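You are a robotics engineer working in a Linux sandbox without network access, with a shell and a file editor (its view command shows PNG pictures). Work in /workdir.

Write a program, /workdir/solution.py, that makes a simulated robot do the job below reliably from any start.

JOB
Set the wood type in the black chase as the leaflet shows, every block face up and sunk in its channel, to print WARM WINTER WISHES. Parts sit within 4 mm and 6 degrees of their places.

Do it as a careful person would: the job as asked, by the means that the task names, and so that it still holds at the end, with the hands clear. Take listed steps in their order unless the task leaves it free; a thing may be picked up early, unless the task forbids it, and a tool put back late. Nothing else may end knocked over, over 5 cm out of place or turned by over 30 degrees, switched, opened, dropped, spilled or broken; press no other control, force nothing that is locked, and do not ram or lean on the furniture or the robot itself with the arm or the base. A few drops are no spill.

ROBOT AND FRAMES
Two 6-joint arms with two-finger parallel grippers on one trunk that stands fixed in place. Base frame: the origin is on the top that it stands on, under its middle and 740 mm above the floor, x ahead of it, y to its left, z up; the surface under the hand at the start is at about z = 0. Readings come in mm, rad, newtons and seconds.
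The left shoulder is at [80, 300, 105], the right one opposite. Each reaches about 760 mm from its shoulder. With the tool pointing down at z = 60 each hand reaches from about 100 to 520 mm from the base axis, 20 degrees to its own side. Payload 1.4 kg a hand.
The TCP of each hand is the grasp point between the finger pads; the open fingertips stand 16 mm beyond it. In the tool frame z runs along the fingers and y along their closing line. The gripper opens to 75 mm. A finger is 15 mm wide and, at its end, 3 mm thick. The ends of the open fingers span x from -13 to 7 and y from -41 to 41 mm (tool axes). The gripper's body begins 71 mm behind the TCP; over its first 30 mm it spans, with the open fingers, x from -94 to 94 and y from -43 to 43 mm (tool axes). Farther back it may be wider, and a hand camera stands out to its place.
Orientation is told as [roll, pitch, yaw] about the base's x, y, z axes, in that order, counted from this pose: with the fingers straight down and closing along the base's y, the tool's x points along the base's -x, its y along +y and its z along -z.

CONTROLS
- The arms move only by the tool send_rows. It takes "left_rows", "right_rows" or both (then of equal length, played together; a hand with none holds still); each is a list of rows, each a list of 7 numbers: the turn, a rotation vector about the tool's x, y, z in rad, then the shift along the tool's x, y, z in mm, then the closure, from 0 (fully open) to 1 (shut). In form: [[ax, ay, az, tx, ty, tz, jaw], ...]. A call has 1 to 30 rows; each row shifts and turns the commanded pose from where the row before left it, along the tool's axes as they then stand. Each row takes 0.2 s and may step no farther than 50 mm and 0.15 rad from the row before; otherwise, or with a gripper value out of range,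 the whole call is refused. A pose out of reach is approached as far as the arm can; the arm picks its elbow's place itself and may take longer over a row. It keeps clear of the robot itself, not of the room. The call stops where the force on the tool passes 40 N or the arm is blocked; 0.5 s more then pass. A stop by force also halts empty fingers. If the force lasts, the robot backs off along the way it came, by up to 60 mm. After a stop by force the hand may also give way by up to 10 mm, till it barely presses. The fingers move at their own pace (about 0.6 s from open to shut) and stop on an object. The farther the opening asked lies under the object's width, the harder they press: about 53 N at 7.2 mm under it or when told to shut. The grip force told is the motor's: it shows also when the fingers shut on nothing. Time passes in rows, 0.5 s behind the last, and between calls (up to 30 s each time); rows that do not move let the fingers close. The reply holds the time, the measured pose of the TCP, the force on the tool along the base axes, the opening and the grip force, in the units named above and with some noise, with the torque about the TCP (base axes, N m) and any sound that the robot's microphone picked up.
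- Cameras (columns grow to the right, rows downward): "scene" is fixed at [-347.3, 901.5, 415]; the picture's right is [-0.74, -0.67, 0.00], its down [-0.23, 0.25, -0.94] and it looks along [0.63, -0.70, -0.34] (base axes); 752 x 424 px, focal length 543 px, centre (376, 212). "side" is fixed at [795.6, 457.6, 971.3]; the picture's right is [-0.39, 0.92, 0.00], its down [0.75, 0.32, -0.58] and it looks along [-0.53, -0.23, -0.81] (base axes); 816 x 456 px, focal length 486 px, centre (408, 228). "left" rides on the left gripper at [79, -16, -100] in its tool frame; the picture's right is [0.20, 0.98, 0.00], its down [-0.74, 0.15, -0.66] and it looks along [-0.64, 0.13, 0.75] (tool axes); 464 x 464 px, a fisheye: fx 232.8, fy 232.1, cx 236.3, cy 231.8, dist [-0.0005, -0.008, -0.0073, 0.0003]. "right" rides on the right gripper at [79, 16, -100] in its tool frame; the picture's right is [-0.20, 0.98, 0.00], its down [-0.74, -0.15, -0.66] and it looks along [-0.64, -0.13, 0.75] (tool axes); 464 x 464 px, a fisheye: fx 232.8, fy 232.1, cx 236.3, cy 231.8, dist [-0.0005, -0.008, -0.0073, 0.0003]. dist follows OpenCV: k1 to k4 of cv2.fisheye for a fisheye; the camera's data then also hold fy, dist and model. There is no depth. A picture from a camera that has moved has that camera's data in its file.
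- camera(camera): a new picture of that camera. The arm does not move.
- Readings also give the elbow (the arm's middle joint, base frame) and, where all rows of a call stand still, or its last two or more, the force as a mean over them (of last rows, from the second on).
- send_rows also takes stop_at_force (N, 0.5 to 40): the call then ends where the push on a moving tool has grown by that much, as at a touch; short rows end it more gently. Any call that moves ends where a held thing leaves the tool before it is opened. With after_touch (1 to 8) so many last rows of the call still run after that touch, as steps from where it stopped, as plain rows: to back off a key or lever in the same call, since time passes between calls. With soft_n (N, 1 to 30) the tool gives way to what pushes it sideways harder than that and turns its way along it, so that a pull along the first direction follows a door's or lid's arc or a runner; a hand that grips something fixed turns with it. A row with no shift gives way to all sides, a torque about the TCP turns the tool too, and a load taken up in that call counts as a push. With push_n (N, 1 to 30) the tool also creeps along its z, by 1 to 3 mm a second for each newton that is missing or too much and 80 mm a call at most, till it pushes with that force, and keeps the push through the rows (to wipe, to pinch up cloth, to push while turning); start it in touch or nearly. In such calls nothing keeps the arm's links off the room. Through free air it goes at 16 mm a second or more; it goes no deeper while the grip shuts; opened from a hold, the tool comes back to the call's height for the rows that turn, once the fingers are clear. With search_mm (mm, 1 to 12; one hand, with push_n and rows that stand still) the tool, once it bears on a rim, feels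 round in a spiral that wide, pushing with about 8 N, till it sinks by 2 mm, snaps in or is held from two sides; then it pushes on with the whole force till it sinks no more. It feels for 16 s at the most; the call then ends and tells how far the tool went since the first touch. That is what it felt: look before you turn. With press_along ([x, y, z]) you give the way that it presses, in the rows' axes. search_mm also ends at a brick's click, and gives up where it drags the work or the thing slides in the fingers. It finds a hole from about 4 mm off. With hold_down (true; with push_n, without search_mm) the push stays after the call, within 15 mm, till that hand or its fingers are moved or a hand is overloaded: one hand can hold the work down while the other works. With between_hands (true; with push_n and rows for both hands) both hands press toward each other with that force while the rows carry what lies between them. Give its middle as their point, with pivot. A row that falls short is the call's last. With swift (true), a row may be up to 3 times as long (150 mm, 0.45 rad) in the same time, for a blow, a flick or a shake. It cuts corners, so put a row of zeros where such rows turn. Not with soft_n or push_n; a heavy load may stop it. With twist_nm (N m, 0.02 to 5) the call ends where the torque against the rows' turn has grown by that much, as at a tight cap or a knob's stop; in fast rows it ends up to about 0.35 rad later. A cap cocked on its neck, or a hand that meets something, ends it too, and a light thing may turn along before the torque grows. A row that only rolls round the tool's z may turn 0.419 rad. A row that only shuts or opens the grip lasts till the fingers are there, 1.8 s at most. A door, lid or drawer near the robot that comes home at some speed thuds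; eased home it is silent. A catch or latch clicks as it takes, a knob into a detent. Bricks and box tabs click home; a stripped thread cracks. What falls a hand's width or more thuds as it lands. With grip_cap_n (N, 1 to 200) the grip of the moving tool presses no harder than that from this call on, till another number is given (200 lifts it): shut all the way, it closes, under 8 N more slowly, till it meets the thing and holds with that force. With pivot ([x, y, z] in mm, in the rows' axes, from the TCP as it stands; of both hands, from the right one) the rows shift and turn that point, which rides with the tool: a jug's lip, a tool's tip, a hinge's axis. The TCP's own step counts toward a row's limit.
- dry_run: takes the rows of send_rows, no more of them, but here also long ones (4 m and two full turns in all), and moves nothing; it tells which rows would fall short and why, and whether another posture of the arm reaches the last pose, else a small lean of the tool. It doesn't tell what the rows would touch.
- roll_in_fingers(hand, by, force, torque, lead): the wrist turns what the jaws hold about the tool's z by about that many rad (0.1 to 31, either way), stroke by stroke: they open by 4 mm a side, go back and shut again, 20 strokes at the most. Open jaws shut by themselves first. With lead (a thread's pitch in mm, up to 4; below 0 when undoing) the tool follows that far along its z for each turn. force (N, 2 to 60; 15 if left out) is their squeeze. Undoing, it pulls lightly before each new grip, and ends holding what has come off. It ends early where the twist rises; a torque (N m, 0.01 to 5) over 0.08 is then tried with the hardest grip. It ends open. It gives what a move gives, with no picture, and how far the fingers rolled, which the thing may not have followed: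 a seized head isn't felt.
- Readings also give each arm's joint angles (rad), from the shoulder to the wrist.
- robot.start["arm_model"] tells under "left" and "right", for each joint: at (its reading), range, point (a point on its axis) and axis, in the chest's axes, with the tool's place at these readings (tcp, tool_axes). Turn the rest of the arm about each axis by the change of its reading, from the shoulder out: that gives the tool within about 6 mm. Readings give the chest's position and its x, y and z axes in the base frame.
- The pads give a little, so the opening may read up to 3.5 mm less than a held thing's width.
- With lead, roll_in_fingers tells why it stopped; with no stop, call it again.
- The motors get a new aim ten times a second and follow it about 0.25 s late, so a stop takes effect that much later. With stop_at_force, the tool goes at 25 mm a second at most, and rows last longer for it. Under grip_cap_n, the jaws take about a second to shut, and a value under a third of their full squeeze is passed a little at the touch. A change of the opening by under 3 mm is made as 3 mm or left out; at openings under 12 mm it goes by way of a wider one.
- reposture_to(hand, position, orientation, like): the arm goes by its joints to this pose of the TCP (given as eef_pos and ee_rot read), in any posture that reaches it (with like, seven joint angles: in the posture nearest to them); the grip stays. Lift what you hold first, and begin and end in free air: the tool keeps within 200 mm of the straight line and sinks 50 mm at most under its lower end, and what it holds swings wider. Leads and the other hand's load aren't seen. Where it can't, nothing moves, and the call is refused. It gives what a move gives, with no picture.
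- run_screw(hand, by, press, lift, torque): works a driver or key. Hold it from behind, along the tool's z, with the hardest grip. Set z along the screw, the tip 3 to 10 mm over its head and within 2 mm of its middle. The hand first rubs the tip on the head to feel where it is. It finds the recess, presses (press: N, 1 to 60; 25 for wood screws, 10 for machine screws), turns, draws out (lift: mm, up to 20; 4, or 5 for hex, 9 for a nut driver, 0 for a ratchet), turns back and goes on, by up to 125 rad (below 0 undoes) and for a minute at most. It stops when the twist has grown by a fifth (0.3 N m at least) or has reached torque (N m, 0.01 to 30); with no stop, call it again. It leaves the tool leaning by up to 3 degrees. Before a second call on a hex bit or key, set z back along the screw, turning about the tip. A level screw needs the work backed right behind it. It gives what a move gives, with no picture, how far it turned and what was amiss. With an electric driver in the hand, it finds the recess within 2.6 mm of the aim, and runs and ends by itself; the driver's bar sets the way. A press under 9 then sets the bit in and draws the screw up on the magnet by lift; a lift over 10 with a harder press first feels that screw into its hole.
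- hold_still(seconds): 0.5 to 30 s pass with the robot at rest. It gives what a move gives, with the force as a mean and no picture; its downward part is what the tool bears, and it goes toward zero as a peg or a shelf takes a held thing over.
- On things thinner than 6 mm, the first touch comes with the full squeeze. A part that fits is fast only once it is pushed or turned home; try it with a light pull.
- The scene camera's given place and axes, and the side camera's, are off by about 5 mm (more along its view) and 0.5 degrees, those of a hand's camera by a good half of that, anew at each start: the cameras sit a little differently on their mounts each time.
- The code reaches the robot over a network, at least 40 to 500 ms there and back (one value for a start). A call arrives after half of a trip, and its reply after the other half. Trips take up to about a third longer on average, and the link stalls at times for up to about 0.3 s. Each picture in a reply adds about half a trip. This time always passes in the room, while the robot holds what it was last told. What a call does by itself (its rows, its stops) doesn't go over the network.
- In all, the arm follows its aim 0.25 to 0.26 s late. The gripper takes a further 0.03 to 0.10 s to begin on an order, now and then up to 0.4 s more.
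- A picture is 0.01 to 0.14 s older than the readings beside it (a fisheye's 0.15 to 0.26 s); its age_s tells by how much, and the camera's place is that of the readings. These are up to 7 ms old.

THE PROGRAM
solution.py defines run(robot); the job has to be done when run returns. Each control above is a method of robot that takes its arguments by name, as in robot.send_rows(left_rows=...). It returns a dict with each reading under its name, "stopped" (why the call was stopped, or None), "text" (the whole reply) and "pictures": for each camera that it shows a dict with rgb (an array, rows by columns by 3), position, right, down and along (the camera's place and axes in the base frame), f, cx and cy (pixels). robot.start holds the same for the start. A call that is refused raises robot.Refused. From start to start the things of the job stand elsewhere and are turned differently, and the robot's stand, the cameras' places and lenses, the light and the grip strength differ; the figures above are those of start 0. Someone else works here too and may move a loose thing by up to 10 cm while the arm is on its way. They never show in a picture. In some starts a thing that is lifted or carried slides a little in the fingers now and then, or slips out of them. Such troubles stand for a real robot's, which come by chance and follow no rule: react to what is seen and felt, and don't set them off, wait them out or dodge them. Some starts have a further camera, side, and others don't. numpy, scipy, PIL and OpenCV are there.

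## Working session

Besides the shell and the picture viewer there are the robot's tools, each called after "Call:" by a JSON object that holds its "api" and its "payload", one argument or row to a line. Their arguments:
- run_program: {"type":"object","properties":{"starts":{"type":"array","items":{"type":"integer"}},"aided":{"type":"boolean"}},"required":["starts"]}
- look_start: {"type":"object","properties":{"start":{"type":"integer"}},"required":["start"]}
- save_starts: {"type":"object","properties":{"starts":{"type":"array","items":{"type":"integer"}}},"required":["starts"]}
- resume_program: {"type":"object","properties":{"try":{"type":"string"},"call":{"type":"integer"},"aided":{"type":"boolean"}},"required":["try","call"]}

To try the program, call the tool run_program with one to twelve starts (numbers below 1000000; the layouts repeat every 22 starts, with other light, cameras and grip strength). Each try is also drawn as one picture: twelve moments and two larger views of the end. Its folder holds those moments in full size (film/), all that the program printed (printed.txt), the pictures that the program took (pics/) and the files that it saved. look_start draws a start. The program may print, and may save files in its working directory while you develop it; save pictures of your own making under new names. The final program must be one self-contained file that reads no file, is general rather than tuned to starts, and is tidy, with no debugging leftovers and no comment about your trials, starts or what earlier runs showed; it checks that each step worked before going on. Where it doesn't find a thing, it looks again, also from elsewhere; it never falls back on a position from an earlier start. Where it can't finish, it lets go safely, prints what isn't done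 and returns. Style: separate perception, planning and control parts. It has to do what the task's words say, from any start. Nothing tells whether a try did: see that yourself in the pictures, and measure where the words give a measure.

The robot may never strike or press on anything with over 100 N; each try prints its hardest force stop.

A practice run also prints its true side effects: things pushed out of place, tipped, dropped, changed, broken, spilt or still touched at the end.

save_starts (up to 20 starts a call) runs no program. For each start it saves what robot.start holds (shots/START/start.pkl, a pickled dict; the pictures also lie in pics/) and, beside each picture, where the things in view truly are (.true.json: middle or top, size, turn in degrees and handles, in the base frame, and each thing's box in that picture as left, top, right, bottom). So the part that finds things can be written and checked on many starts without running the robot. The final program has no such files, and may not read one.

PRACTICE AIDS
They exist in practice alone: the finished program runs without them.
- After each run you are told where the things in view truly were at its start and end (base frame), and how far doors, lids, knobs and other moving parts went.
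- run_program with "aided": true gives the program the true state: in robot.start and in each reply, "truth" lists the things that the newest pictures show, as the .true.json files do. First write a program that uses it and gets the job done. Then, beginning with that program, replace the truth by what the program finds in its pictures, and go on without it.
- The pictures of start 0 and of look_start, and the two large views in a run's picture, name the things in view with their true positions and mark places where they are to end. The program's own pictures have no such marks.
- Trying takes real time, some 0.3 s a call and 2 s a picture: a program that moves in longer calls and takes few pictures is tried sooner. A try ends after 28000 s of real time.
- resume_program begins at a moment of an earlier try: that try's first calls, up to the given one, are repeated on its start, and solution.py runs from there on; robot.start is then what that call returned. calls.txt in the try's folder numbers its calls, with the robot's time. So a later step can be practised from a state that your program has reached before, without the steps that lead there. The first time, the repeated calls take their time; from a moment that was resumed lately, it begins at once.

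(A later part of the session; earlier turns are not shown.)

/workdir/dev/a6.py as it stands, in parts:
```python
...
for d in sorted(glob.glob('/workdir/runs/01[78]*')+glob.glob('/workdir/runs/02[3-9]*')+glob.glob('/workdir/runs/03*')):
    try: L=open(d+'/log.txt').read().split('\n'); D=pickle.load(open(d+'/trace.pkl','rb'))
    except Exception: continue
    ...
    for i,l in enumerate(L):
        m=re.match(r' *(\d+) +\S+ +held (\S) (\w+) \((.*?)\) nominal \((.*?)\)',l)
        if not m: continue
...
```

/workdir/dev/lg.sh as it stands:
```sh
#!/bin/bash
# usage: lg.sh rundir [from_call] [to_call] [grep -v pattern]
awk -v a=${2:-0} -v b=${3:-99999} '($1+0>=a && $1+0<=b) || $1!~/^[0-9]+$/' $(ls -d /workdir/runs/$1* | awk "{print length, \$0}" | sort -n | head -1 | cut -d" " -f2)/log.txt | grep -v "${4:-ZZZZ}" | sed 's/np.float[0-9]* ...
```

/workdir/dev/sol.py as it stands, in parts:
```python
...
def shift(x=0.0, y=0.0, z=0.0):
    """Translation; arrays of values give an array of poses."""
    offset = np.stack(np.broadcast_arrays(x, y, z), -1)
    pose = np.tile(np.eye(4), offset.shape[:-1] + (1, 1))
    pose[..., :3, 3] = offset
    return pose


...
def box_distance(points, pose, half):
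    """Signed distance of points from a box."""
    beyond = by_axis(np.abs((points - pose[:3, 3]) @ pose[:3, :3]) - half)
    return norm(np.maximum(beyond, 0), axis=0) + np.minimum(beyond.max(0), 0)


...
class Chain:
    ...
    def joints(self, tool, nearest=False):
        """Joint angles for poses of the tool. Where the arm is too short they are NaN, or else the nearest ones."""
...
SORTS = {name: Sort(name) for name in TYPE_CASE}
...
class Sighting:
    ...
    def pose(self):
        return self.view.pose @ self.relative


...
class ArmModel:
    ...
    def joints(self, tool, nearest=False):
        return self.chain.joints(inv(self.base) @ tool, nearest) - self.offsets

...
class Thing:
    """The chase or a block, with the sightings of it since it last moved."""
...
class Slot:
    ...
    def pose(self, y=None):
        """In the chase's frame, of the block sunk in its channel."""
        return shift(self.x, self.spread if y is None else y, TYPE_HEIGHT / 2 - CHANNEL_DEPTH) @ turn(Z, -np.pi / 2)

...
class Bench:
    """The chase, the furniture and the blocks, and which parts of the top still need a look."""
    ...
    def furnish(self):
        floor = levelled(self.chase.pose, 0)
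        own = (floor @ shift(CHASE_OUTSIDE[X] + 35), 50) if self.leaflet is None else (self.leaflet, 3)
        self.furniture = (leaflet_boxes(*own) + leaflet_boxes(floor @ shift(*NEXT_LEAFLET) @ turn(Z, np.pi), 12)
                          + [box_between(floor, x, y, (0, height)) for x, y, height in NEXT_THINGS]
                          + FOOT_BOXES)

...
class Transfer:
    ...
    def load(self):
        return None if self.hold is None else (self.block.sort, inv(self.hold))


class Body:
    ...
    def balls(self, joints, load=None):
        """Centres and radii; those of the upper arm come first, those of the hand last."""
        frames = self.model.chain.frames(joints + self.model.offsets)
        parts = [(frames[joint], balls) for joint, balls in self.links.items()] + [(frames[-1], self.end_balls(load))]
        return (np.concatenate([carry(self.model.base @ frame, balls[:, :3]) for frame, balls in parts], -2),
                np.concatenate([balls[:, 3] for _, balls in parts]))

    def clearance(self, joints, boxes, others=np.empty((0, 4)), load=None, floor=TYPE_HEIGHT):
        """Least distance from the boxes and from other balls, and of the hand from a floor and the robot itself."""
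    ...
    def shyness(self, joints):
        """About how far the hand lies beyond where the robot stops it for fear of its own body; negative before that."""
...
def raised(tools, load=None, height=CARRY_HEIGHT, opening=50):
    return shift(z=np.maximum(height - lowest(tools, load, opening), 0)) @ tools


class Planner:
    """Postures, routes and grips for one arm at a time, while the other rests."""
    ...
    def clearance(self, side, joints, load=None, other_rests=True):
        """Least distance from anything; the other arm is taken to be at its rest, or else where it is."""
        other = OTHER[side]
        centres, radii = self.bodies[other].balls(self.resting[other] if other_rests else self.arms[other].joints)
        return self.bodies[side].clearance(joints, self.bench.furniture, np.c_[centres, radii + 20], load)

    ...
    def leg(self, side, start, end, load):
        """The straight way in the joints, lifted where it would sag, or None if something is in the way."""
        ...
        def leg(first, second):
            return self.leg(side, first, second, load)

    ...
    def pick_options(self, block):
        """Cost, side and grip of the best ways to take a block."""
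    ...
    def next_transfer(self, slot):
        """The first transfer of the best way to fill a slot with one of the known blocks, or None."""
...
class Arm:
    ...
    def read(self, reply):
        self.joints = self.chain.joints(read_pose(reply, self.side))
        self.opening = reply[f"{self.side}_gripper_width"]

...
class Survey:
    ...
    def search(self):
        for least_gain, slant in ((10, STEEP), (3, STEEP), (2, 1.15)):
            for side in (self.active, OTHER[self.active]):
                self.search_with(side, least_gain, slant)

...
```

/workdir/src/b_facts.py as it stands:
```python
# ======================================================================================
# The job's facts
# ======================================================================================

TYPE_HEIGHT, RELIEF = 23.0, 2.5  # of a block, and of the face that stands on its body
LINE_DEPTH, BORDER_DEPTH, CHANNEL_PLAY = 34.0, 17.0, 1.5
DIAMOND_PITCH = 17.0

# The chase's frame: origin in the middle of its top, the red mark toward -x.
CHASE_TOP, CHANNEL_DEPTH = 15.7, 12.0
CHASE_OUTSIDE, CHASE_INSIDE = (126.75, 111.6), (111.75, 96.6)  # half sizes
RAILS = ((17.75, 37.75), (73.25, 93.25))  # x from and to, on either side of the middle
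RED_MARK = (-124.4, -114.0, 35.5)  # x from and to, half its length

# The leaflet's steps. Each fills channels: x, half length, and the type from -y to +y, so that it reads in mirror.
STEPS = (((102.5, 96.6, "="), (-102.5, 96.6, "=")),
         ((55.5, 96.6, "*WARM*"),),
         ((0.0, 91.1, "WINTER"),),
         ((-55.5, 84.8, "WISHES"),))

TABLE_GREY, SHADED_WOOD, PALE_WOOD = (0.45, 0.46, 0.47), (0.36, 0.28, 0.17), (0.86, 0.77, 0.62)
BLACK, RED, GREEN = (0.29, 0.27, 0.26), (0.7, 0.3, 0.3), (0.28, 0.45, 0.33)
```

View /workdir/runs/026_start59/film.png

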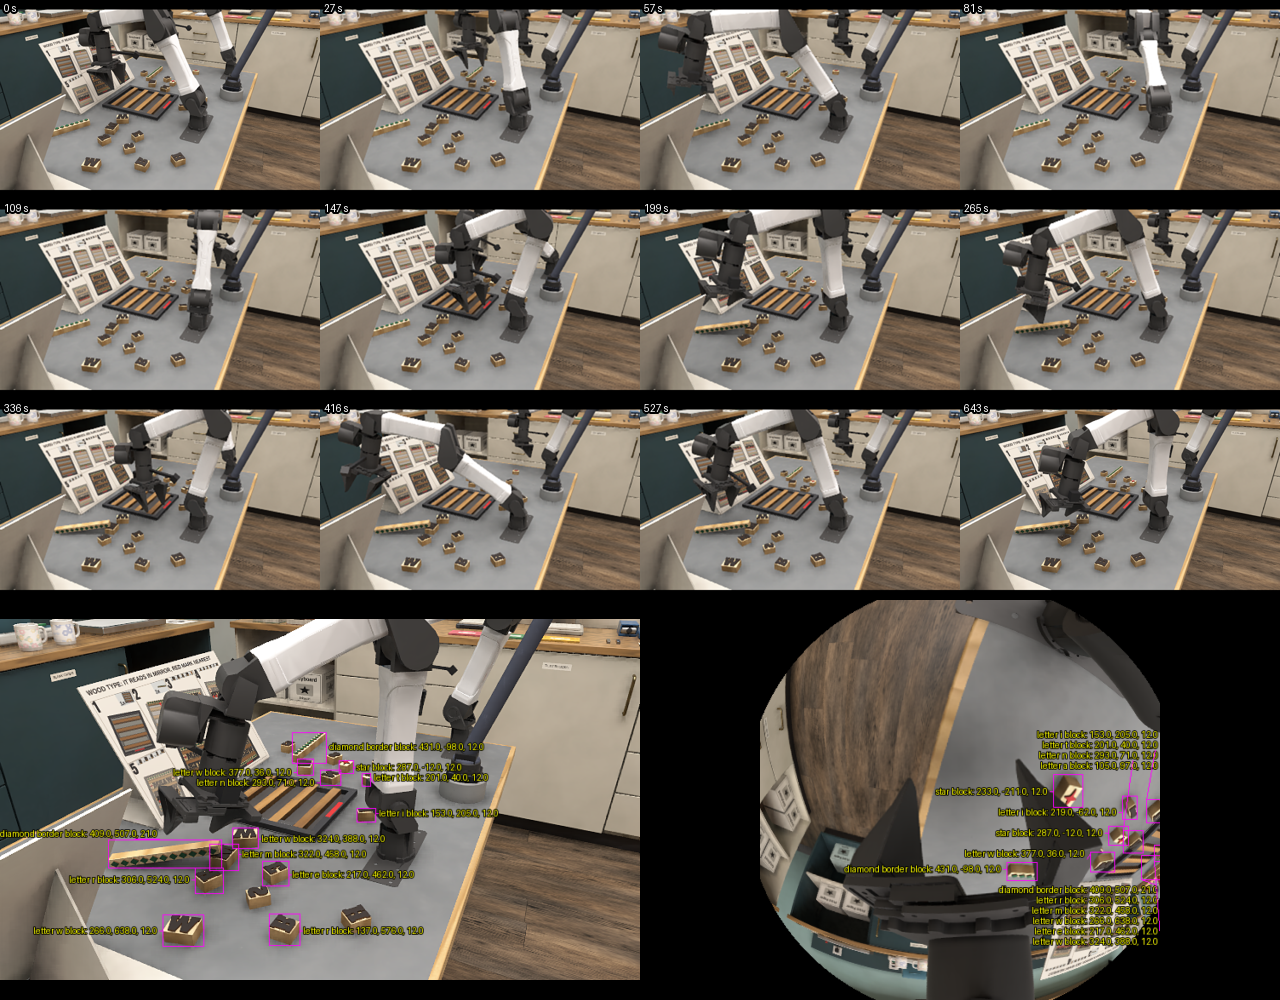

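```bash
cd /workdir/dev; W=190 ./lg.sh 026_start61 100 140 "study\|TEXT\|open\|sight\|calib\|^.\{0,12\}block " | head -70
```

```text
 100 215.6 anchor left [-1. 12. 5. -8. 4. -6.]
 100 215.6 PLAN near border ('left', 'set', (4.4), '(550.0 313.4 11.5 | 0.0 0.0 -21.6)', '->', '(232.5 20.6 15.2 | 0.0 0.0 -90.7)', 'grip', '(-50.7 0.0 15.9 | 180.0 8.6 180.0)')
 100 215.6 SETBACK <run_path>.Blocked: no free way leads there
 101 223.5 mv l 2 [ 90. 502. 97.] err [-0. 0.2 0.3] [ 0 1 -2 1 0 0] F [1.2, 0.9, -0.9] w 75.0 T
 102 224.4 anchor left [-1. 13. 3. -7. 4. -5.]
 102 224.4 PLAN near border ('left', 'regrip', (5.4), '(550.0 313.4 11.5 | 0.0 0.0 -21.6)', '->', '(318.7 189.1 11.5 | 0.0 0.0 0.0)', 'grip', '(-4.4 0.0 16.6 | 180.0 28.6 180.0)')
 102 224.4 SETBACK <run_path>.Blocked: no free way leads there
 103 231.8 mv l 2 [ 90. 502. 98.] err [-0. 0. 0.5] [ 0 -2 0 1 0 0] F [0.0, 0.2, -1.3] w 75.0 T
 104 232.7 anchor left [-2. 11. 2. -6. 4. -6.]
 104 232.7 PLAN near border ('left', 'set', (5.6), '(550.0 313.4 11.5 | 0.0 0.0 -21.6)', '->', '(232.5 20.6 15.2 | 0.0 0.0 -90.7)', 'grip', '(-25.7 0.0 15.9 | 180.0 8.6 180.0)')
 104 232.7 SETBACK <run_path>.Blocked: no free way leads there
 105 240.0 mv l 2 [ 90. 503. 98.] err [-0. 0.2 0.3] [ 0 -1 0 0 0 0] F [1.1, 0.7, -1.3] w 75.0 T
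 106 240.9 anchor left [-1. 9. 2. -6. 4. -6.]
 106 240.9 PLAN near border ('left', 'set', (5.6), '(550.0 313.4 11.5 | 0.0 0.0 -21.6)', '->', '(232.5 20.6 15.2 | 0.0 0.0 -90.7)', 'grip', '(-2.6 0.0 16.6 | 180.0 18.9 180.0)')
 106 240.9 SETBACK <run_path>.Blocked: no free way leads there
 107 248.2 mv l 2 [ 90. 503. 98.] err [-0. 0.1 0.2] [ 0 0 -1 1 0 0] F [0.7, 1.6, -0.8] w 75.0 T
 108 249.1 anchor left [-1. 10. 1. -6. 4. -6.]
 108 249.1 PLAN near border ('left', 'set', (5.8), '(550.0 313.4 11.5 | 0.0 0.0 -21.6)', '->', '(232.5 20.6 15.2 | 0.0 0.0 -90.7)', 'grip', '(-52.6 0.0 16.6 | 180.0 18.9 180.0)')
 108 249.1 SETBACK <run_path>.Blocked: no free way leads there
 109 256.4 mv l 2 [ 89. 503. 98.] err [-0.3 0.3 -0. ] [ 1 0 0 -1 0 1] F [1.4, 0.5, -0.2] w 75.0 T
 110 257.4 anchor left [ 0. 10. 1. -6. 4. -4.]
 110 257.4 PLAN near border ('left', 'regrip', (5.8), '(550.0 313.4 11.5 | 0.0 0.0 -21.6)', '->', '(318.7 189.1 11.5 | 0.0 0.0 0.0)', 'grip', '(20.6 0.0 16.6 | 180.0 28.6 180.0)')
 110 257.4 SETBACK <run_path>.Blocked: no free way leads there
 111 264.3 mv l 2 [ 89. 503. 99.] err [-0. 0.1 0.1] [ 0 0 -1 0 0 0] F [1.4, 0.9, -0.8] w 75.0 T
 112 265.2 anchor left [ 0. 10. -0. -6. 4. -4.]
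 112 265.2 PLAN near border ('left', 'regrip', (5.8), '(550.0 313.4 11.5 | 0.0 0.0 -21.6)', '->', '(318.7 189.1 11.5 | 0.0 0.0 0.0)', 'grip', '(-29.4 0.0 16.6 | 180.0 28.6 180.0)')
 112 265.2 SETBACK <run_path>.Blocked: no free way leads there
 113 272.9 mv l 2 [ 89. 503. 99.] err [-0. 0. 0.1] [0 0 0 0 0 0] F [-0.3, -0.2, -0.7] w 75.0 T
 114 273.8 anchor left [ 0. 10. -1. -5. 4. -4.]
 114 273.8 PLAN near border ('left', 'set', (6.4), '(550.0 313.4 11.5 | 0.0 0.0 -21.6)', '->', '(232.5 20.6 15.2 | 0.0 0.0 -90.7)', 'grip', '(-27.6 0.0 16.6 | 180.0 18.9 180.0)')
 114 273.8 SETBACK <run_path>.Blocked: no free way leads there
 115 281.1 mv l 2 [ 89. 503. 99.] err [-0. 0. 0.1] [0 0 0 0 0 0] F [0.0, 1.4, 0.0] w 75.0 T
 116 282.0 anchor left [ 0. 10. -2. -5. 4. -4.]
 116 282.0 PLAN near border ('left', 'set', (6.9), '(550.0 313.4 11.5 | 0.0 0.0 -21.6)', '->', '(232.5 20.6 15.2 | 0.0 0.0 -90.7)', 'grip', '(22.4 0.0 16.6 | 180.0 18.9 180.0)')
 116 282.0 SETBACK <run_path>.Blocked: no free way leads there
 117 284.8 mv l 2 [ 89. 503. 99.] err [0. 0.1 0. ] [ 0 -2 1 -1 0 0] F [0.9, 0.1, -0.1] w 75.0 T
 118 285.7 anchor left [ 0. 8. -1. -6. 4. -4.]
 118 285.7 PLAN near border ('left', 'regrip', (7.0), '(550.0 313.4 11.5 | 0.0 0.0 -21.6)', '->', '(318.7 189.1 11.5 | 0.0 0.0 0.0)', 'grip', '(45.6 0.0 16.6 | 180.0 28.6 180.0)')
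 118 285.7 SETBACK <run_path>.Blocked: no free way leads there
 119 288.6 mv l 2 [ 89. 503. 99.] err [ 0.1 -0.1 0.3] [ 1 0 -1 1 -2 1] F [0.6, 1.0, -1.1] w 75.0 T
 120 289.6 anchor left [ 1. 8. -1. -5. 2. -3.]
 120 289.6 PLAN near border ('left', 'regrip', (7.0), '(550.0 313.4 11.5 | 0.0 0.0 -21.6)', '->', '(318.7 189.1 11.5 | 0.0 0.0 0.0)', 'grip', '(-54.4 0.0 16.6 | 180.0 28.6 180.0)')
 120 289.6 SETBACK <run_path>.Blocked: no free way leads there
 121 297.1 mv l 2 [ 89. 503. 99.] err [-0. 0. 0.1] [0 0 0 0 0 0] F [0.2, 1.3, -0.7] w 75.0 T
 122 298.2 anchor left [ 1. 8. -2. -4. 2. -3.]
 122 298.2 PLAN near border ('left', 'regrip', (7.1), '(550.0 313.4 11.5 | 0.0 0.0 -21.6)', '->', '(318.7 189.1 11.5 | 0.0 0.0 0.0)', 'grip', '(-70.7 0.0 15.9 | 180.0 8.6 180.0)')
 122 298.2 SETBACK <run_path>.Blocked: no free way leads there
 123 305.4 mv l 2 [ 89. 503. 99.] err [-0. 0. 0.1] [0 0 0 0 0 0] F [0.4, 0.5, -0.8] w 75.0 T
 124 306.3 anchor left [ 1. 8. -2. -4. 2. -3.]
 124 306.3 PLAN near border ('left', 'regrip', (7.1), '(550.0 313.4 11.5 | 0.0 0.0 -21.6)', '->', '(318.7 189.1 11.5 | 0.0 0.0 0.0)', 'grip', '(-69.0 0.0 15.0 | 180.0 0.0 180.0)')
 124 306.3 SETBACK <run_path>.Blocked: no free way leads there
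 125 314.0 mv l 2 [ 89. 503. 100.] err [-0. 0. 0.1] [0 0 0 0 0 0] F [0.4, 0.0, -0.2] w 75.0 T
 126 314.9 anchor left [ 1. 8. -2. -4. 2. -3.]
 126 314.9 PLAN near border ('left', 'set', (7.4), '(550.0 313.4 11.5 | 0.0 0.0 -21.6)', '->', '(232.5 20.6 15.2 | 0.0 0.0 -90.7)', 'grip', '(-50.7 0.0 15.9 | 180.0 8.6 180.0)')
 126 314.9 SETBACK <run_path>.Blocked: no free way leads there
 127 322.8 mv l 2 [ 89. 503. 100.] err [0. 0. 0.] [0 0 0 0 0 2] F [-0.1, 1.0, -1.0] w 75.0 T
 128 323.7 anchor left [ 1. 8. -3. -3. 2. -1.]
 128 323.7 PLAN near border ('left', 'regrip', (7.8), '(550.0 313.4 11.5 | 0.0 0.0 -21.6)', '->', '(318.7 189.1 11.5 | 0.0 0.0 0.0)', 'grip', '(-72.6 0.0 16.6 | 180.0 18.9 180.0)')
 128 323.7 SETBACK <run_path>.Blocked: no free way leads there
 129 331.2 mv l 2 [ 89. 503. 100.] err [-0. -0.1 0. ] [0 0 0 0 0 0] F [0.4, 0.7, 0.8] w 75.0 T
 130 332.1 anchor left [ 1. 7. -2. -3. 2. -1.]
 130 332.1 PLAN near border ('left', 'set', (8.6), '(550.0 313.4 11.5 | 0.0 0.0 -21.6)', '->', '(232.5 20.6 15.2 | 0.0 0.0 -90.7)', 'grip', '(-25.7 0.0 15.9 | 180.0 8.6 180.0)')
 130 332.1 SETBACK <run_path>.Blocked: no free way leads there
 131 339.2 mv l 2 [ 89. 503. 100.] err [-0. 0. 0.1] [0 0 0 0 0 0] F [0.6, 0.1, 0.1] w 75.0 T
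 132 340.1 anchor left [ 1. 7. -3. -3. 2. -1.]
 132 340.1 PLAN near border ('left', 'set', (8.6), '(550.0 313.4 11.5 | 0.0 0.0 -21.6)', '->', '(232.5 20.6 15.2 | 0.0 0.0 -90.7)', 'grip', '(-2.6 0.0 16.6 | 180.0 18.9 180.0)')
 132 340.1 SETBACK <run_path>.Blocked: no free way leads there
 133 347.3 mv l 2 [ 89. 503. 100.] err [-0.1 -0.1 0.1] [0 0 0 0 0 0] F [0.0, 1.4, 0.0] w 75.0 T
 134 348.2 anchor left [ 1. 7. -3. -2. 2. -1.]
 134 348.2 PLAN near border ('left', 'regrip', (8.6), '(550.0 313.4 11.5 | 0.0 0.0 -21.6)', '->', '(318.7 189.1 11.5 | 0.0 0.0 0.0)', 'grip', '(-6.3 0.0 16.1 | 180.0 40.1 180.0)')
```

```bash
cd /workdir/dev; W=190 ./lg.sh 026_start61 0 100 "TEXT\|open\|sight\|^.\{0,12\}block \|chase\|calib" | cut -c1-150 | tail -75; cat tr.py; cat p1.py
```

```text
 12 18.8 mv l 19 [327. 66. 163.] err [ 1. -0. 1.] [ 1 -6 5 -11 2 5] F [2.3, -1.6, 2.5] w 75.0 
 16 28.5 mv l 35 [258. 64. 163.] err [-2.3 -0.2 -0. ] [-6 -6 5 0 -1 -4] F [0.7, -0.6, -0.4] w 75.0 
 19 32.4 mv l 9 [304. 1. 110.] err [ 0.6 0.6 -0.6] [ 1 1 2 -1 4 0] F [-2.9, 4.2, -1.8] w 75.0 
 20 32.4 fingers ((0.0), ([-0.13, 1.94, 2.81, 0. , -0. , -0. ]))
 20 32.4 leaflet (162.6 -29.3 -15.7 | 0.0 0.0 1.5)
 20 32.4 study missing ==**WWWARRMIINTEESSH doubt 1690
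 20 32.4 study R?IR missing IR==**WWWAMNTEESSH doubt 1596
 20 32.4 study IRAS?R? missing IR==**WWWMNTEESSH doubt 1551
 20 32.4 study IRAR?S missing IRS==**WWWMNTEEH doubt 1528
 22 42.2 mv l 13 [371. 344. 160.] err [1.9 0. 0.5] [-2 5 -7 1 4 6] F [3.1, -0.3, 1.5] w 75.0 
 23 42.2 MISTAKEN I (403.2 277.9 11.5 | 0.0 0.0 101.8)
 23 42.2 study RAS=MHWRSIW missing =WI**NTEE doubt 1234
 25 50.1 mv l 20 [ 88. -159. 161.] err [-1.5 -0. -0.5] [ 0 -3 6 -8 -9 -11] F [0.5, 3.5, -1.8] w 75.0 
 26 50.1 study RAS=MHWRSIWN*I?E?I missing =W*TEE doubt 1106
 28 54.7 mv l 8 [ 284. -159. 163.] err [ 0.2 -0.8 0.9] [-1 0 -2 -2 3 4] F [-2.3, 4.2, -1.9] w 75.0 
 29 54.7 study RAS=MHWRSIWN*I?I=WTE missing *E doubt 950
 31 62.9 mv l 21 [169. 195. 155.] err [-0.4 1. -0.9] [-2 -7 8 -4 3 3] F [0.8, -2.1, 2.1] w 75.0 
 32 62.9 study RAS=MHWRSIWN*I?I=WTEE missing * doubt 882
 34 69.0 mv l 13 [124. 455. 155.] err [ 2.1 1.4 -0.7] [-11 13 -5 -2 7 -7] F [0.1, -2.4, -1.9] w 75.0 
 35 69.0 study RAS=MHWRSIWN*I?I=WTEE missing * doubt 809
 37 78.0 mv l 12 [ 90. 501. 82.] err [ 1.1 0.3 -1.9] [ -5 8 1 -4 2 -10] F [-0.3, 0.2, 1.9] w 75.0 
 39 83.6 mv r 18 [270. -48. 145.] err [ 0.1 0.1 -4. ] [-5 7 6 -4 9 -5] F [-1.5, -2.1, -1.7] w 75.0 
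 42 89.4 mv r 19 [332. 1. 136.] err [ 0.5 -1.1 0.8] [-2 -2 -1 2 -2 -5] F [-3.1, -2.3, -2.2] w 75.0 
 45 94.0 mv r 13 [242. -61. 109.] err [-2.6 -0.1 -0. ] [ 4 -6 5 2 5 1] F [1.2, 1.2, 0.8] w 75.0 
 48 98.3 mv r 11 [495. 40. 156.] err [0.1 0.3 3.3] [ 2 -14 16 -14 -4 6] F [-6.7, -2.9, -2.7] w 75.0 
 49 98.3 fingers ((0.0), ([-0.74, -1.43, 1.33, 0. , 0. , -0. ]))
 49 98.3 study RAS=MHWRSIWN*I?I=WTEE missing * doubt 796
 49 98.3 study RAS=MHWRSIWN*I?I=WTEE missing * doubt 796
 49 98.3 study RAS=MHWRSIWN*I?I=WTEE missing * doubt 792
 49 98.3 study RAS=MHWRSIWN*I?I=WTEE missing * doubt 709
 51 106.8 mv r 16 [ 557. -363. 162.] err [ 0.1 -0.1 0.4] [ -1 4 -9 7 3 -10] F [-5.1, 1.1, -1.8] w 75.0 
 52 106.8 study RAS=MHWRSIWN*I?I=WTEE missing * doubt 547
 54 111.4 mv r 13 [ 217. -498. 156.] err [-0.2 0. -1.5] [ 4 7 -1 3 -8 3] F [2.3, -1.8, 1.2] w 75.0 
 55 111.4 study RAS=MHWRSIWN*I=WTEE* missing doubt 376
 55 111.4 PLAN far border ('left', 'set', (2.7), '(550.0 313.4 11.5 | 0.0 0.0 -21.6)', '->', '(438.8 17.7 15.2 | 0.0 0.0 -90.9)', 'grip', '(-2.6 0.0 1
 57 125.8 mv r 19 [ 200. -354. 85.] err [ 0.4 1.3 -0.5] [ 3 -8 5 -5 7 -7] F [2.4, -1.6, -0.2] w 75.0 
 57 125.8 SETBACK <run_path>.Blocked: no free way leads there
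 58 133.5 mv l 3 [ 91. 502. 95.] err [-0.6 0.7 -1. ] [ 6 5 0 -3 -2 -3] F [0.7, 0.3, -1.7] w 75.0 T
 59 134.4 anchor left [ -5. 14. 11. -11. 6. -2.]
 59 134.4 PLAN far border ('right', 'set', (2.7), '(463.6 -361.7 11.5 | 0.0 0.0 100.3)', '->', '(438.8 17.7 15.2 | 0.0 0.0 -90.9)', 'grip', '(2.6 0.0 
 61 140.5 mv l 4 [ 89. 500. 85.] err [-0.7 -0.5 0.7] [ 3 1 -3 6 0 1] F [1.2, 2.9, 0.9] w 75.0 
 63 144.5 mv r 12 [ 548. -403. 93.] err [ 1.9 -2.2 -0. ] [ -3 0 1 -10 -3 3] F [-5.5, 1.2, -2.1] w 75.0 
 66 149.1 mv r 13 [ 460. -354. 54.] err [-1.4 -0.3 -4. ] [ 0 11 -1 4 -3 1] F [4.8, -0.4, 0.7] w 75.0 
 69 151.9 mv r 2 [ 463. -353. 46.] err [0.8 0.3 0.4] [-1 -1 -1 -2 4 0] F [4.5, -0.4, 0.9] w 35.0 
 71 153.8 mv r 4 [ 463. -360. 27.] err [-0.3 0.2 0. ] [ 1 3 -5 6 -1 -1] F [-0.3, 0.6, 1.2] w 35.0 
 74 157.2 mv r 6 [ 462. -360. 63.] err [-0.9 -0.1 -4. ] [ 0 13 -3 5 0 1] F [0.3, 0.7, -2.8] w 15.9 
 76 164.2 mv r 28 [441. 16. 66.] err [ 2.6 0.7 -0.7] [ -1 -2 7 -16 -4 -1] F [-2.0, -1.5, 0.2] w 15.9 
 77 164.2 held = True (-1.3 0.2 1.7 | -0.0 0.7 -0.1) nominal (-1.4 0.2 2.9 | -0.0 0.7 -0.1)
 79 166.9 mv r 3 [431. 22. 59.] err [-2.1 -0.9 -2.5] [ 1 6 -4 13 2 -1] F [7.3, 6.3, -0.3] w 15.9 
 81 168.9 mv r 1 [433. 20. 60.] err [-1.3 -2.9 -3.1] [-4 3 4 8 3 0] F [3.5, 3.9, 0.2] w 15.9 T
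 83 170.9 mv r 1 [432. 23. 62.] err [-2. -1.3 -1.6] [ 0 -1 5 4 3 3] F [0.5, 0.9, -1.8] w 15.9 T
 84 172.4 mv r 3 [431. 21. 48.] err [-2.3 -1.2 -0.7] [ 1 -8 15 -5 1 -2] F [-0.8, 0.7, 1.4] w 15.9 T
 85 177.3 mv r 20 [437. 12. 36.] err [1.4 0.6 0. ] [ -1 -5 10 -15 1 0] F [-5.7, -3.3, -1.9] w 15.9 T
 86 178.4 mv r 1 [436. 15. 35.] err [ 0.3 -1.7 -0.9] [-2 -6 14 -9 -4 3] F [-4.9, -4.8, -1.4] w 15.9 T
 88 181.4 mv r 5 [436. 9. 62.] err [0.7 0.6 4.6] [-1 -8 -4 2 4 -6] F [-1.2, 0.5, -1.6] w 28.9 T
 90 182.9 SET far border (-0.2 0.0 0.0 | 0.0 0.0 0.0)
 90 182.9 PLAN near border ('left', 'set', (2.6), '(550.0 313.4 11.5 | 0.0 0.0 -21.6)', '->', '(232.5 20.6 15.2 | 0.0 0.0 -90.7)', 'grip', '(-25.7 0.0
 92 188.6 mv r 16 [ 199. -355. 85.] err [-1.2 -0.2 -0.2] [-4 -6 4 0 1 0] F [2.9, -0.7, 1.3] w 74.8 
 92 188.6 SETBACK <run_path>.Blocked: no free way leads there
 93 195.1 mv l 3 [ 89. 501. 96.] err [-0.1 0.7 -0. ] [ 2 4 -3 0 -2 2] F [0.3, -0.3, -2.6] w 75.0 T
 94 196.0 anchor left [-1. 13. 8. -7. 4. -5.]
 94 196.0 PLAN near border ('left', 'set', (2.6), '(550.0 313.4 11.5 | 0.0 0.0 -21.6)', '->', '(232.5 20.6 15.2 | 0.0 0.0 -90.7)', 'grip', '(-2.6 0.0 
 94 196.0 SETBACK <run_path>.Blocked: no free way leads there
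 95 202.8 mv l 2 [ 89. 502. 97.] err [-0.1 0.4 0.4] [ 1 0 -2 1 0 1] F [-0.5, 0.6, -2.5] w 75.0 T
 96 203.7 anchor left [-0. 14. 5. -6. 4. -5.]
 96 203.7 PLAN near border ('left', 'set', (3.4), '(550.0 313.4 11.5 | 0.0 0.0 -21.6)', '->', '(232.5 20.6 15.2 | 0.0 0.0 -90.7)', 'grip', '(-27.6 0.0
 96 203.7 SETBACK <run_path>.Blocked: no free way leads there
 97 211.0 mv l 2 [ 90. 502. 97.] err [0.3 0.2 0.2] [-1 -1 0 -1 0 -1] F [0.9, -0.7, -2.6] w 75.0 T
 98 211.9 anchor left [-2. 13. 5. -7. 4. -6.]
 98 211.9 PLAN near border ('left', 'set', (3.9), '(550.0 313.4 11.5 | 0.0 0.0 -21.6)', '->', '(232.5 20.6 15.2 | 0.0 0.0 -90.7)', 'grip', '(22.4 0.0 
 98 211.9 SETBACK <run_path>.Blocked: no free way leads there
 99 214.7 mv l 2 [ 90. 502. 97.] err [-0. 0.1 0.2] [ 0 -2 0 -1 0 0] F [-0.3, -0.1, -1.2] w 75.0 T
 100 215.6 anchor left [-1. 12. 5. -8. 4. -6.]
 100 215.6 PLAN near border ('left', 'set', (4.4), '(550.0 313.4 11.5 | 0.0 0.0 -21.6)', '->', '(232.5 20.6 15.2 | 0.0 0.0 -90.7)', 'grip', '(-50.7 0.
 100 215.6 SETBACK <run_path>.Blocked: no free way leads there
import geo,pickle,glob,time
from sol import *
np.set_printoptions(linewidth=200,suppress=True,precision=2)
def load(run):
    "views by call"
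    d=sorted(glob.glob(f'/workdir/runs/{run}*'),key=len)[0]; D=pickle.load(open(d+'/trace.pkl','rb'))
    V={}; models={}
    for e in D:
        if e[0]=='view':
            _,call,side,pic,op,err=e[:6]
            if side not in models:
                st=geo.start(12); m=ArmModel(side,st['pictures'][side],read_pose(st,side)); m.lens=Lens(pic); models[side]=m
            V[call]=e
    last={e[2]:e[5] for e in V.values()}
    for s,m in models.items(): m.set_errors(last[s]); m.fingers=True
    return D,models,{c:models[e[2]].view(e[3],e[4]) for c,e in V.items()}
def show(v): return (np.clip(v.image,0,1)*255).astype(np.uint8).copy()
import geo,pickle,time,sys
from sol import *
np.set_printoptions(linewidth=200,suppress=True,precision=2)
def read_pose(rd,h):
    T=shift(*rd[h+'_eef_pos']); T[:3,:3]=Rotation.from_euler('xyz',rd[h+'_ee_rot']).as_matrix()@np.diag([-1,1,-1]); return T
C=pickle.load(open('chase_xy.pkl','rb'))
def world(s):
    st=geo.start(s); models={h:ArmModel(h,st['pictures'][h],read_pose(st,h)) for h in('left','right')}
    class S: pose=shift(C[s][0],C[s][1],15.7)
    b=Bench(S); b.leaflet=levelled(b.chase.pose,0)@shift(172); b.furnish()
    for t in geo.truth(s):
        n=t['name']; n='=' if 'border' in n else '*' if 'star' in n else n.split()[1].upper() if n.startswith('letter') else None
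        if n: b.blocks.append(Thing(shift(*t['centre'][:2],11.5)@turn(Z,np.radians(t['yaw'])),SORTS[n]))
    b.bare[:]=True
    class A: pass
    arms={}
    for h in models: a=A(); a.model=models[h]; a.joints=models[h].chain.joints(read_pose(st,h)); a.barred=[]; arms[h]=a
    P=Planner(arms,b)
    for h in models:
        R=P.rests(h)
        while P.route(h,arms[h].joints,R[0]) is None: R=R[norm(R[:,:3]-R[0,:3],axis=1)>0.3]
        P.resting[h]=arms[h].joints=R[0]
    return st,models,b,P
if __name__=='__main__':
  for s in map(int,sys.argv[1:]):
    st,models,b,P=world(s); t=time.time(); out=[]
    for slot in b.slots:
        if not any(k.sort is slot.sort for k in b.loose):
            out.append(slot.sort.name.lower()+('' if P.set_options(slot) else '[NOSET]')); continue
        txt=slot.sort.name
        for _ in range(3):
            T=P.next_transfer(slot)
            if T is None: txt+='[NONE %d %s]'%(len(P.set_options(slot)),[(k.pose[:2,3].round().tolist(),len(P.pick_options(k))) for k in b.loose if k.sort is slot.sort]); break
            load=(slot.sort,inv(T.grip.hold)); m=models[T.side]
            q0,q1=(m.joints(raised(p@T.grip.hold,load)) for p in(T.block.pose@T.grip.approach@inv(T.grip.hold),T.goal))
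            if P.route(T.side,P.resting[T.side],q0) is None or P.route(T.side,q0,q1,load) is None: txt+='[NOROUTE %s %s %s %s]'%(P.route(T.side,P.resting[T.side],q0) is None,q0,q1,m.tool(np.array([q0,q1]))[:,:3,3].round().tolist())
            sh=max(P.bodies[T.side].shyness(m.joints(np.array([raised(x),x]))).max() for x in (T.block.pose@T.grip.approach,T.goal@T.grip.hold))
            txt+=T.side[0]+('%.0f'%T.cost if T.cost>7 else '')+('{%d}'%sh if sh>-12 else ''); T.block.pose=T.goal
            if T.slot: slot.block=T.block; break
        out.append(txt)
    print(s,round(C[s][1]),[models[h].tool(P.resting[h])[:2,3].round().tolist() for h in models],' '.join(out),round(time.time()-t))
```

View /workdir/runs/026_start61/film.png

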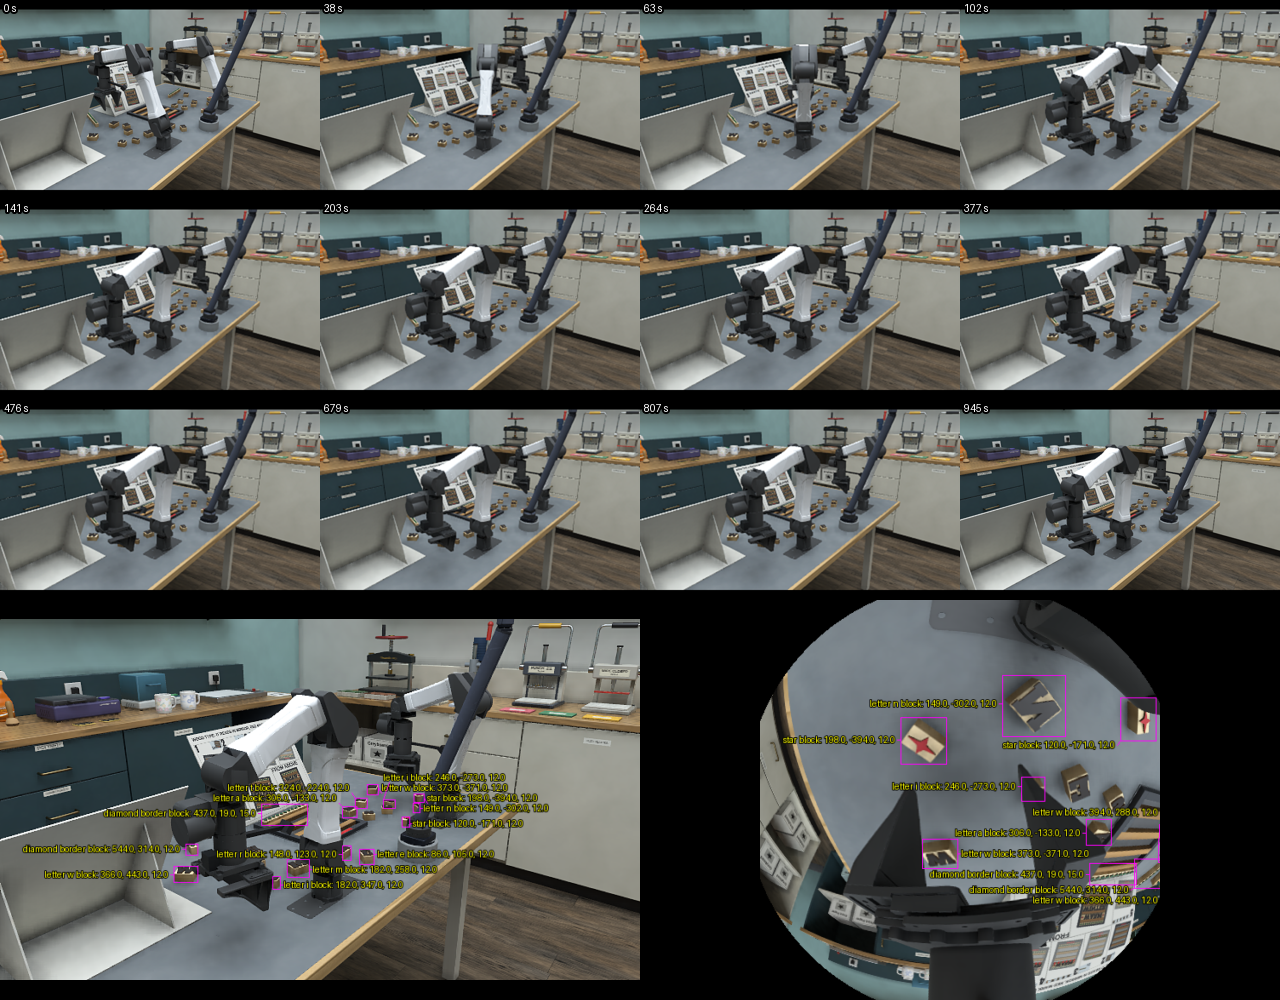

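```bash
cd /workdir/dev; cat > r1.py <<'EOF'
import tr,sys,re,glob,time
from sol import *
def parse(s):
    v=np.array(s.replace('|','').split(),float); T=shift(*v[:3]); T[:3,:3]=Rotation.from_euler('xyz',v[3:],degrees=True).as_matrix(); return T
def state(run,call):
    D,M,V=tr.load(run); L=open(glob.glob(f'/workdir/runs/{run}')[0]+'/log.txt').read().split('\n')
    L=[l for l in L if l.split() and l.split()[0].isdigit() and int(l.split()[0])<=call]
    chase=parse(re.search(r'\((.*?)\)',[l for l in L if ' calib ' in l][-1])[1])
    class S: pose=chase
    b=Bench(S); b.leaflet=chase@parse(re.search(r'\((.*?)\)',[l for l in L if ' leaflet ' in l][-1])[1]); b.furnish()
    for l in L:
        m=re.match(r' *\d+ +\S+ block (\S) True \((.*?)\)',l)
        if m: b.blocks.append(Thing(parse(m[2]),SORTS[m[1]]))
    class A: pass
    arms={}
    for h in M:
        a=A(); a.model=M[h]; a.side=h; a.joints=[e for e in D if e[0]=='move' and e[2]==h and e[1]<=call][-1][4]; a.barred=[]; arms[h]=a
    P=Planner(arms,b); b.bare[:]=True
    return D,M,V,b,P,arms
if __name__=='__main__':
    D,M,V,b,P,arms=state('026_start61',94)
    side='left'; q=arms[side].joints; print(q,P.clearance(side,q,None,False),P.bodies[side].shyness(q))
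    T=P.next_transfer(b.slots[0]); m=M[side]
    blk=[k for k in b.blocks if k.sort.is_border and k.pose[1,3]>0][0]
    g=P.pick_options(blk)[0][2]; e=m.joints(raised(blk.pose@g.approach),nearest=True); print(e,P.clearance(side,e,None,False))
    st=P.stations[side]; st=st[P.clearance(side,st,None,False)>16]; print(len(P.stations[side]),len(st))
    t=time.time()
    a=np.array([P.leg(side,q,s,None) is not None for s in st]); c=np.array([P.leg(side,s,e,None) is not None for s in st]); print(a.sum(),c.sum(),(a&c).sum(),time.time()-t)
    print(st[a]); 
    o=np.argsort(norm(st-q,axis=1)+norm(st-e,axis=1)); print(np.flatnonzero(a[o]))
    path=np.linspace(q,e,25)
    cen,rad=P.bodies[side].balls(path)
    print(np.c_[P.clearance(side,path,None,False),-P.bodies[side].shyness(path),np.array([(box_distance(cen[:,2:],*x)-rad[2:]).min(-1) for x in b.furniture]).T].round())
EOF
python3 r1.py; sed -n 1,40p ../src/b_facts.py | tail -0; grep -n "HAND_BALLS\|LINK_BALLS\|POSTS\|FEET\|NEXT_\|WORKPLACE\|FINGER_BALLS" ../src/c_geometry.py ../src/b_glyphs_tail.py ../src/e_edges.py | cut -c1-260
```

```text
[ 1.4  -0.11  2.04  1.22 -0.    0.  ] 40.37295317808061 -43.67406003113213
[ 0.04  0.76  1.04  1.06 -0.14  0.31] 46.655877484866856
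625 428
58 163 0 2.5401482582092285
[[ 1.2  -0.31  2.24  1.21 -0.   -1.2 ]
 [ 1.2  -0.31  2.24  1.21  0.    0.6 ]
 [ 1.2  -0.31  2.24  1.21 -0.    1.8 ]
 [ 1.4  -0.31  2.24  1.21 -0.   -1.8 ]
 [ 1.4  -0.31  2.24  1.21 -0.    1.8 ]
 [ 1.6  -0.31  2.24  1.21 -0.   -1.8 ]
 [ 1.8  -0.31  2.24  1.21 -0.   -1.8 ]
 [ 1.4  -0.11  2.09  1.16 -0.   -1.2 ]
 [ 1.4  -0.11  2.09  1.16 -0.   -0.6 ]
 [ 1.4  -0.11  2.09  1.16 -0.   -0.  ]
 [ 1.4  -0.11  2.09  1.16 -0.    0.6 ]
 [ 1.4  -0.11  2.09  1.16 -0.    1.2 ]
 [ 1.4  -0.11  2.09  1.16 -0.    1.8 ]
 [ 1.6  -0.11  2.09  1.16 -0.   -1.2 ]
 [ 1.6  -0.11  2.09  1.16 -0.   -0.6 ]
 [ 1.6  -0.11  2.09  1.16 -0.   -0.  ]
 [ 1.6  -0.11  2.09  1.16 -0.    0.6 ]
 [ 1.8  -0.11  2.09  1.16 -0.   -1.8 ]
 [ 1.8  -0.11  2.09  1.16 -0.   -1.2 ]
 [ 1.8  -0.11  2.09  1.16 -0.   -0.6 ]
 [ 1.4   0.08  1.9   1.16 -0.   -0.6 ]
 [ 1.4   0.08  1.9   1.16 -0.   -0.  ]
 [ 1.4   0.08  1.9   1.16 -0.    0.6 ]
 [ 1.4   0.08  1.9   1.16 -0.    1.2 ]
 [ 1.4   0.08  1.9   1.16 -0.    1.8 ]
 [ 1.6   0.08  1.9   1.16 -0.   -1.2 ]
 [ 1.6   0.08  1.9   1.16 -0.   -0.6 ]
 [ 1.6   0.08  1.9   1.16 -0.   -0.  ]
 [ 1.6   0.08  1.9   1.16 -0.    0.6 ]
 [ 1.8   0.08  1.9   1.16 -0.   -1.8 ]
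 [ 1.8   0.08  1.9   1.16 -0.   -1.2 ]
 [ 1.8   0.08  1.9   1.16 -0.   -0.6 ]
 [ 1.4   0.27  1.68  1.19 -0.   -0.6 ]
 [ 1.4   0.27  1.68  1.19 -0.   -0.  ]
 [ 1.4   0.27  1.68  1.19 -0.    0.6 ]
 [ 1.4   0.27  1.68  1.19 -0.    1.2 ]
 [ 1.4   0.27  1.68  1.19 -0.    1.8 ]
 [ 1.6   0.27  1.68  1.19 -0.   -1.2 ]
 [ 1.6   0.27  1.68  1.19 -0.   -0.6 ]
 [ 1.6   0.27  1.68  1.19 -0.   -0.  ]
 [ 1.6   0.27  1.68  1.19 -0.    0.6 ]
 [ 1.8   0.27  1.68  1.19 -0.   -1.8 ]
 [ 1.8   0.27  1.68  1.19 -0.   -1.2 ]
 [ 1.4   0.46  1.41  1.27 -0.   -0.  ]
 [ 1.4   0.46  1.41  1.27 -0.    0.6 ]
 [ 1.4   0.46  1.41  1.27 -0.    1.2 ]
 [ 1.4   0.46  1.41  1.27 -0.    1.8 ]
 [ 1.6   0.46  1.41  1.27 -0.   -1.2 ]
 [ 1.6   0.46  1.41  1.27 -0.   -0.6 ]
 [ 1.6   0.46  1.41  1.27 -0.   -0.  ]
 [ 1.6   0.46  1.41  1.27 -0.    0.6 ]
 [ 1.4   0.69  1.05  1.4  -0.   -0.  ]
 [ 1.4   0.69  1.05  1.4  -0.    1.2 ]
 [ 1.6   0.69  1.05  1.4  -0.   -1.8 ]
 [ 1.6   0.69  1.05  1.4  -0.   -1.2 ]
 [ 1.6   0.69  1.05  1.4  -0.   -0.6 ]
 [ 1.6   0.69  1.05  1.4  -0.   -0.  ]
 [ 1.6   0.69  1.05  1.4  -0.    0.6 ]]
[  0   1   4   8  11  13  14  20  21  27  28  29  36  37  40  41  47  48  49  50  51  56  58  69  71  73  82  85  90  92  99 102 112 116 129 160 162 165 170 173 176 184 191 207 209 218 221 229 248
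 260 270 333 337 342 347 355 356 373]
[[ 40.  44. 452. 517.  92.  52. 322. 312. 307. 272.  91. 488.]
 [ 33.  51. 452. 517.  72.  33. 308. 294. 290. 275. 103. 492.]
 [ 13.  58. 451. 517.  51.  13. 291. 275. 272. 279. 109. 495.]
 [ -7.  65. 450. 516.  29.  -7. 274. 256. 254. 282. 109. 499.]
 [-19.  72. 443. 514.   7. -19. 256. 236. 237. 285. 109. 502.]
 [-20.  79. 434. 512. -14. -20. 239. 215. 219. 287. 109. 504.]
 [-27.  86. 424. 506. -27. -19. 221. 194. 203. 290. 109. 507.]
 [-29.  94. 413. 493. -29. -21. 204. 172. 187. 292. 108. 509.]
 [-31. 101. 401. 479. -31. -31. 188. 151. 173. 294. 107. 510.]
 [-42. 108. 387. 465. -34. -42. 173. 130. 162. 295. 107. 512.]
 [-37. 113. 373. 449. -26. -37. 159. 109. 154. 296. 106. 513.]
 [-37. 119. 357. 432. -23. -37. 142.  90. 143. 297. 105. 513.]
 [-20. 124. 340. 414. -15. -20. 122.  72. 130. 298. 104. 513.]
 [-17. 130. 322. 395. -17.   5. 103.  57. 123. 298. 103. 513.]
 [ -4. 136. 303. 375.  -4.  30.  85.  46. 116. 298. 102. 512.]
 [ 13. 141. 283. 353.  13.  55.  68.  36. 113. 297. 101. 510.]
 [ 20. 147. 262. 330.  20.  81.  56.  29. 116. 296. 100. 509.]
 [  7. 151. 239. 306.  32.  92.  43.   7. 127. 294.  99. 506.]
 [-12. 155. 215. 280.  46. 106.  34. -12. 142. 293.  99. 504.]
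 [ -1. 158. 190. 253.  62. 123.  31.  -1. 157. 290.  98. 501.]
 [ 12. 162. 163. 225.  79. 142.  36.  12. 174. 288.  97. 497.]
 [ 33. 166. 135. 196.  97. 163.  52.  33. 193. 285.  96. 493.]
 [ 57. 169. 106. 167. 116. 184.  73.  57. 215. 281.  96. 489.]
 [ 77. 171.  77. 137. 136. 206.  96.  82. 238. 277.  95. 484.]
 [ 47. 173.  47. 106. 149. 216. 119. 109. 263. 273.  94. 479.]]
../src/b_glyphs_tail.py:8:WORKPLACE = ((-345.0, 345.0), (-570.0, 520.0))
../src/b_glyphs_tail.py:9:NEXT_LEAFLET = (52.0, 698.0)
../src/b_glyphs_tail.py:10:NEXT_THINGS = (((110, 275), (458, 570), 32), ((120, 265), (472, 556), 115), ((90, 220), (620, 830), 50))  # x, y, height
../src/b_glyphs_tail.py:13:FEET = (((-41, 41), (-41, 41), (0, 50)), ((26, 94), (199, 401), (0, 61)), ((26, 94), (-401, -199), (0, 61)))
../src/b_glyphs_tail.py:14:POSTS = [(-0.18 * z, 0, z, 28) for z in range(40, 400, 25)] + [(60, y, z, 48) for y in (300, -300) for z in (50, 81, 105)]
../src/b_glyphs_tail.py:27:LINK_BALLS = {1: [(0, 0, z, 42) for z in (0, 53, 106, 159, 212, 264)],
../src/b_glyphs_tail.py:30:HAND_BALLS = ([(x, y, -82, 21) for x in (-76, -44, -12) for y in (-27, 0, 27)]
../src/b_glyphs_tail.py:32:FINGER_BALLS = [(3, 0, 11, 5), (-2, 1, -6, 10), (-4, 5, -27, 13), (-24, 2, -26, 10), (-4, 12, -52, 17), (-32, 8, -50, 16),
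```

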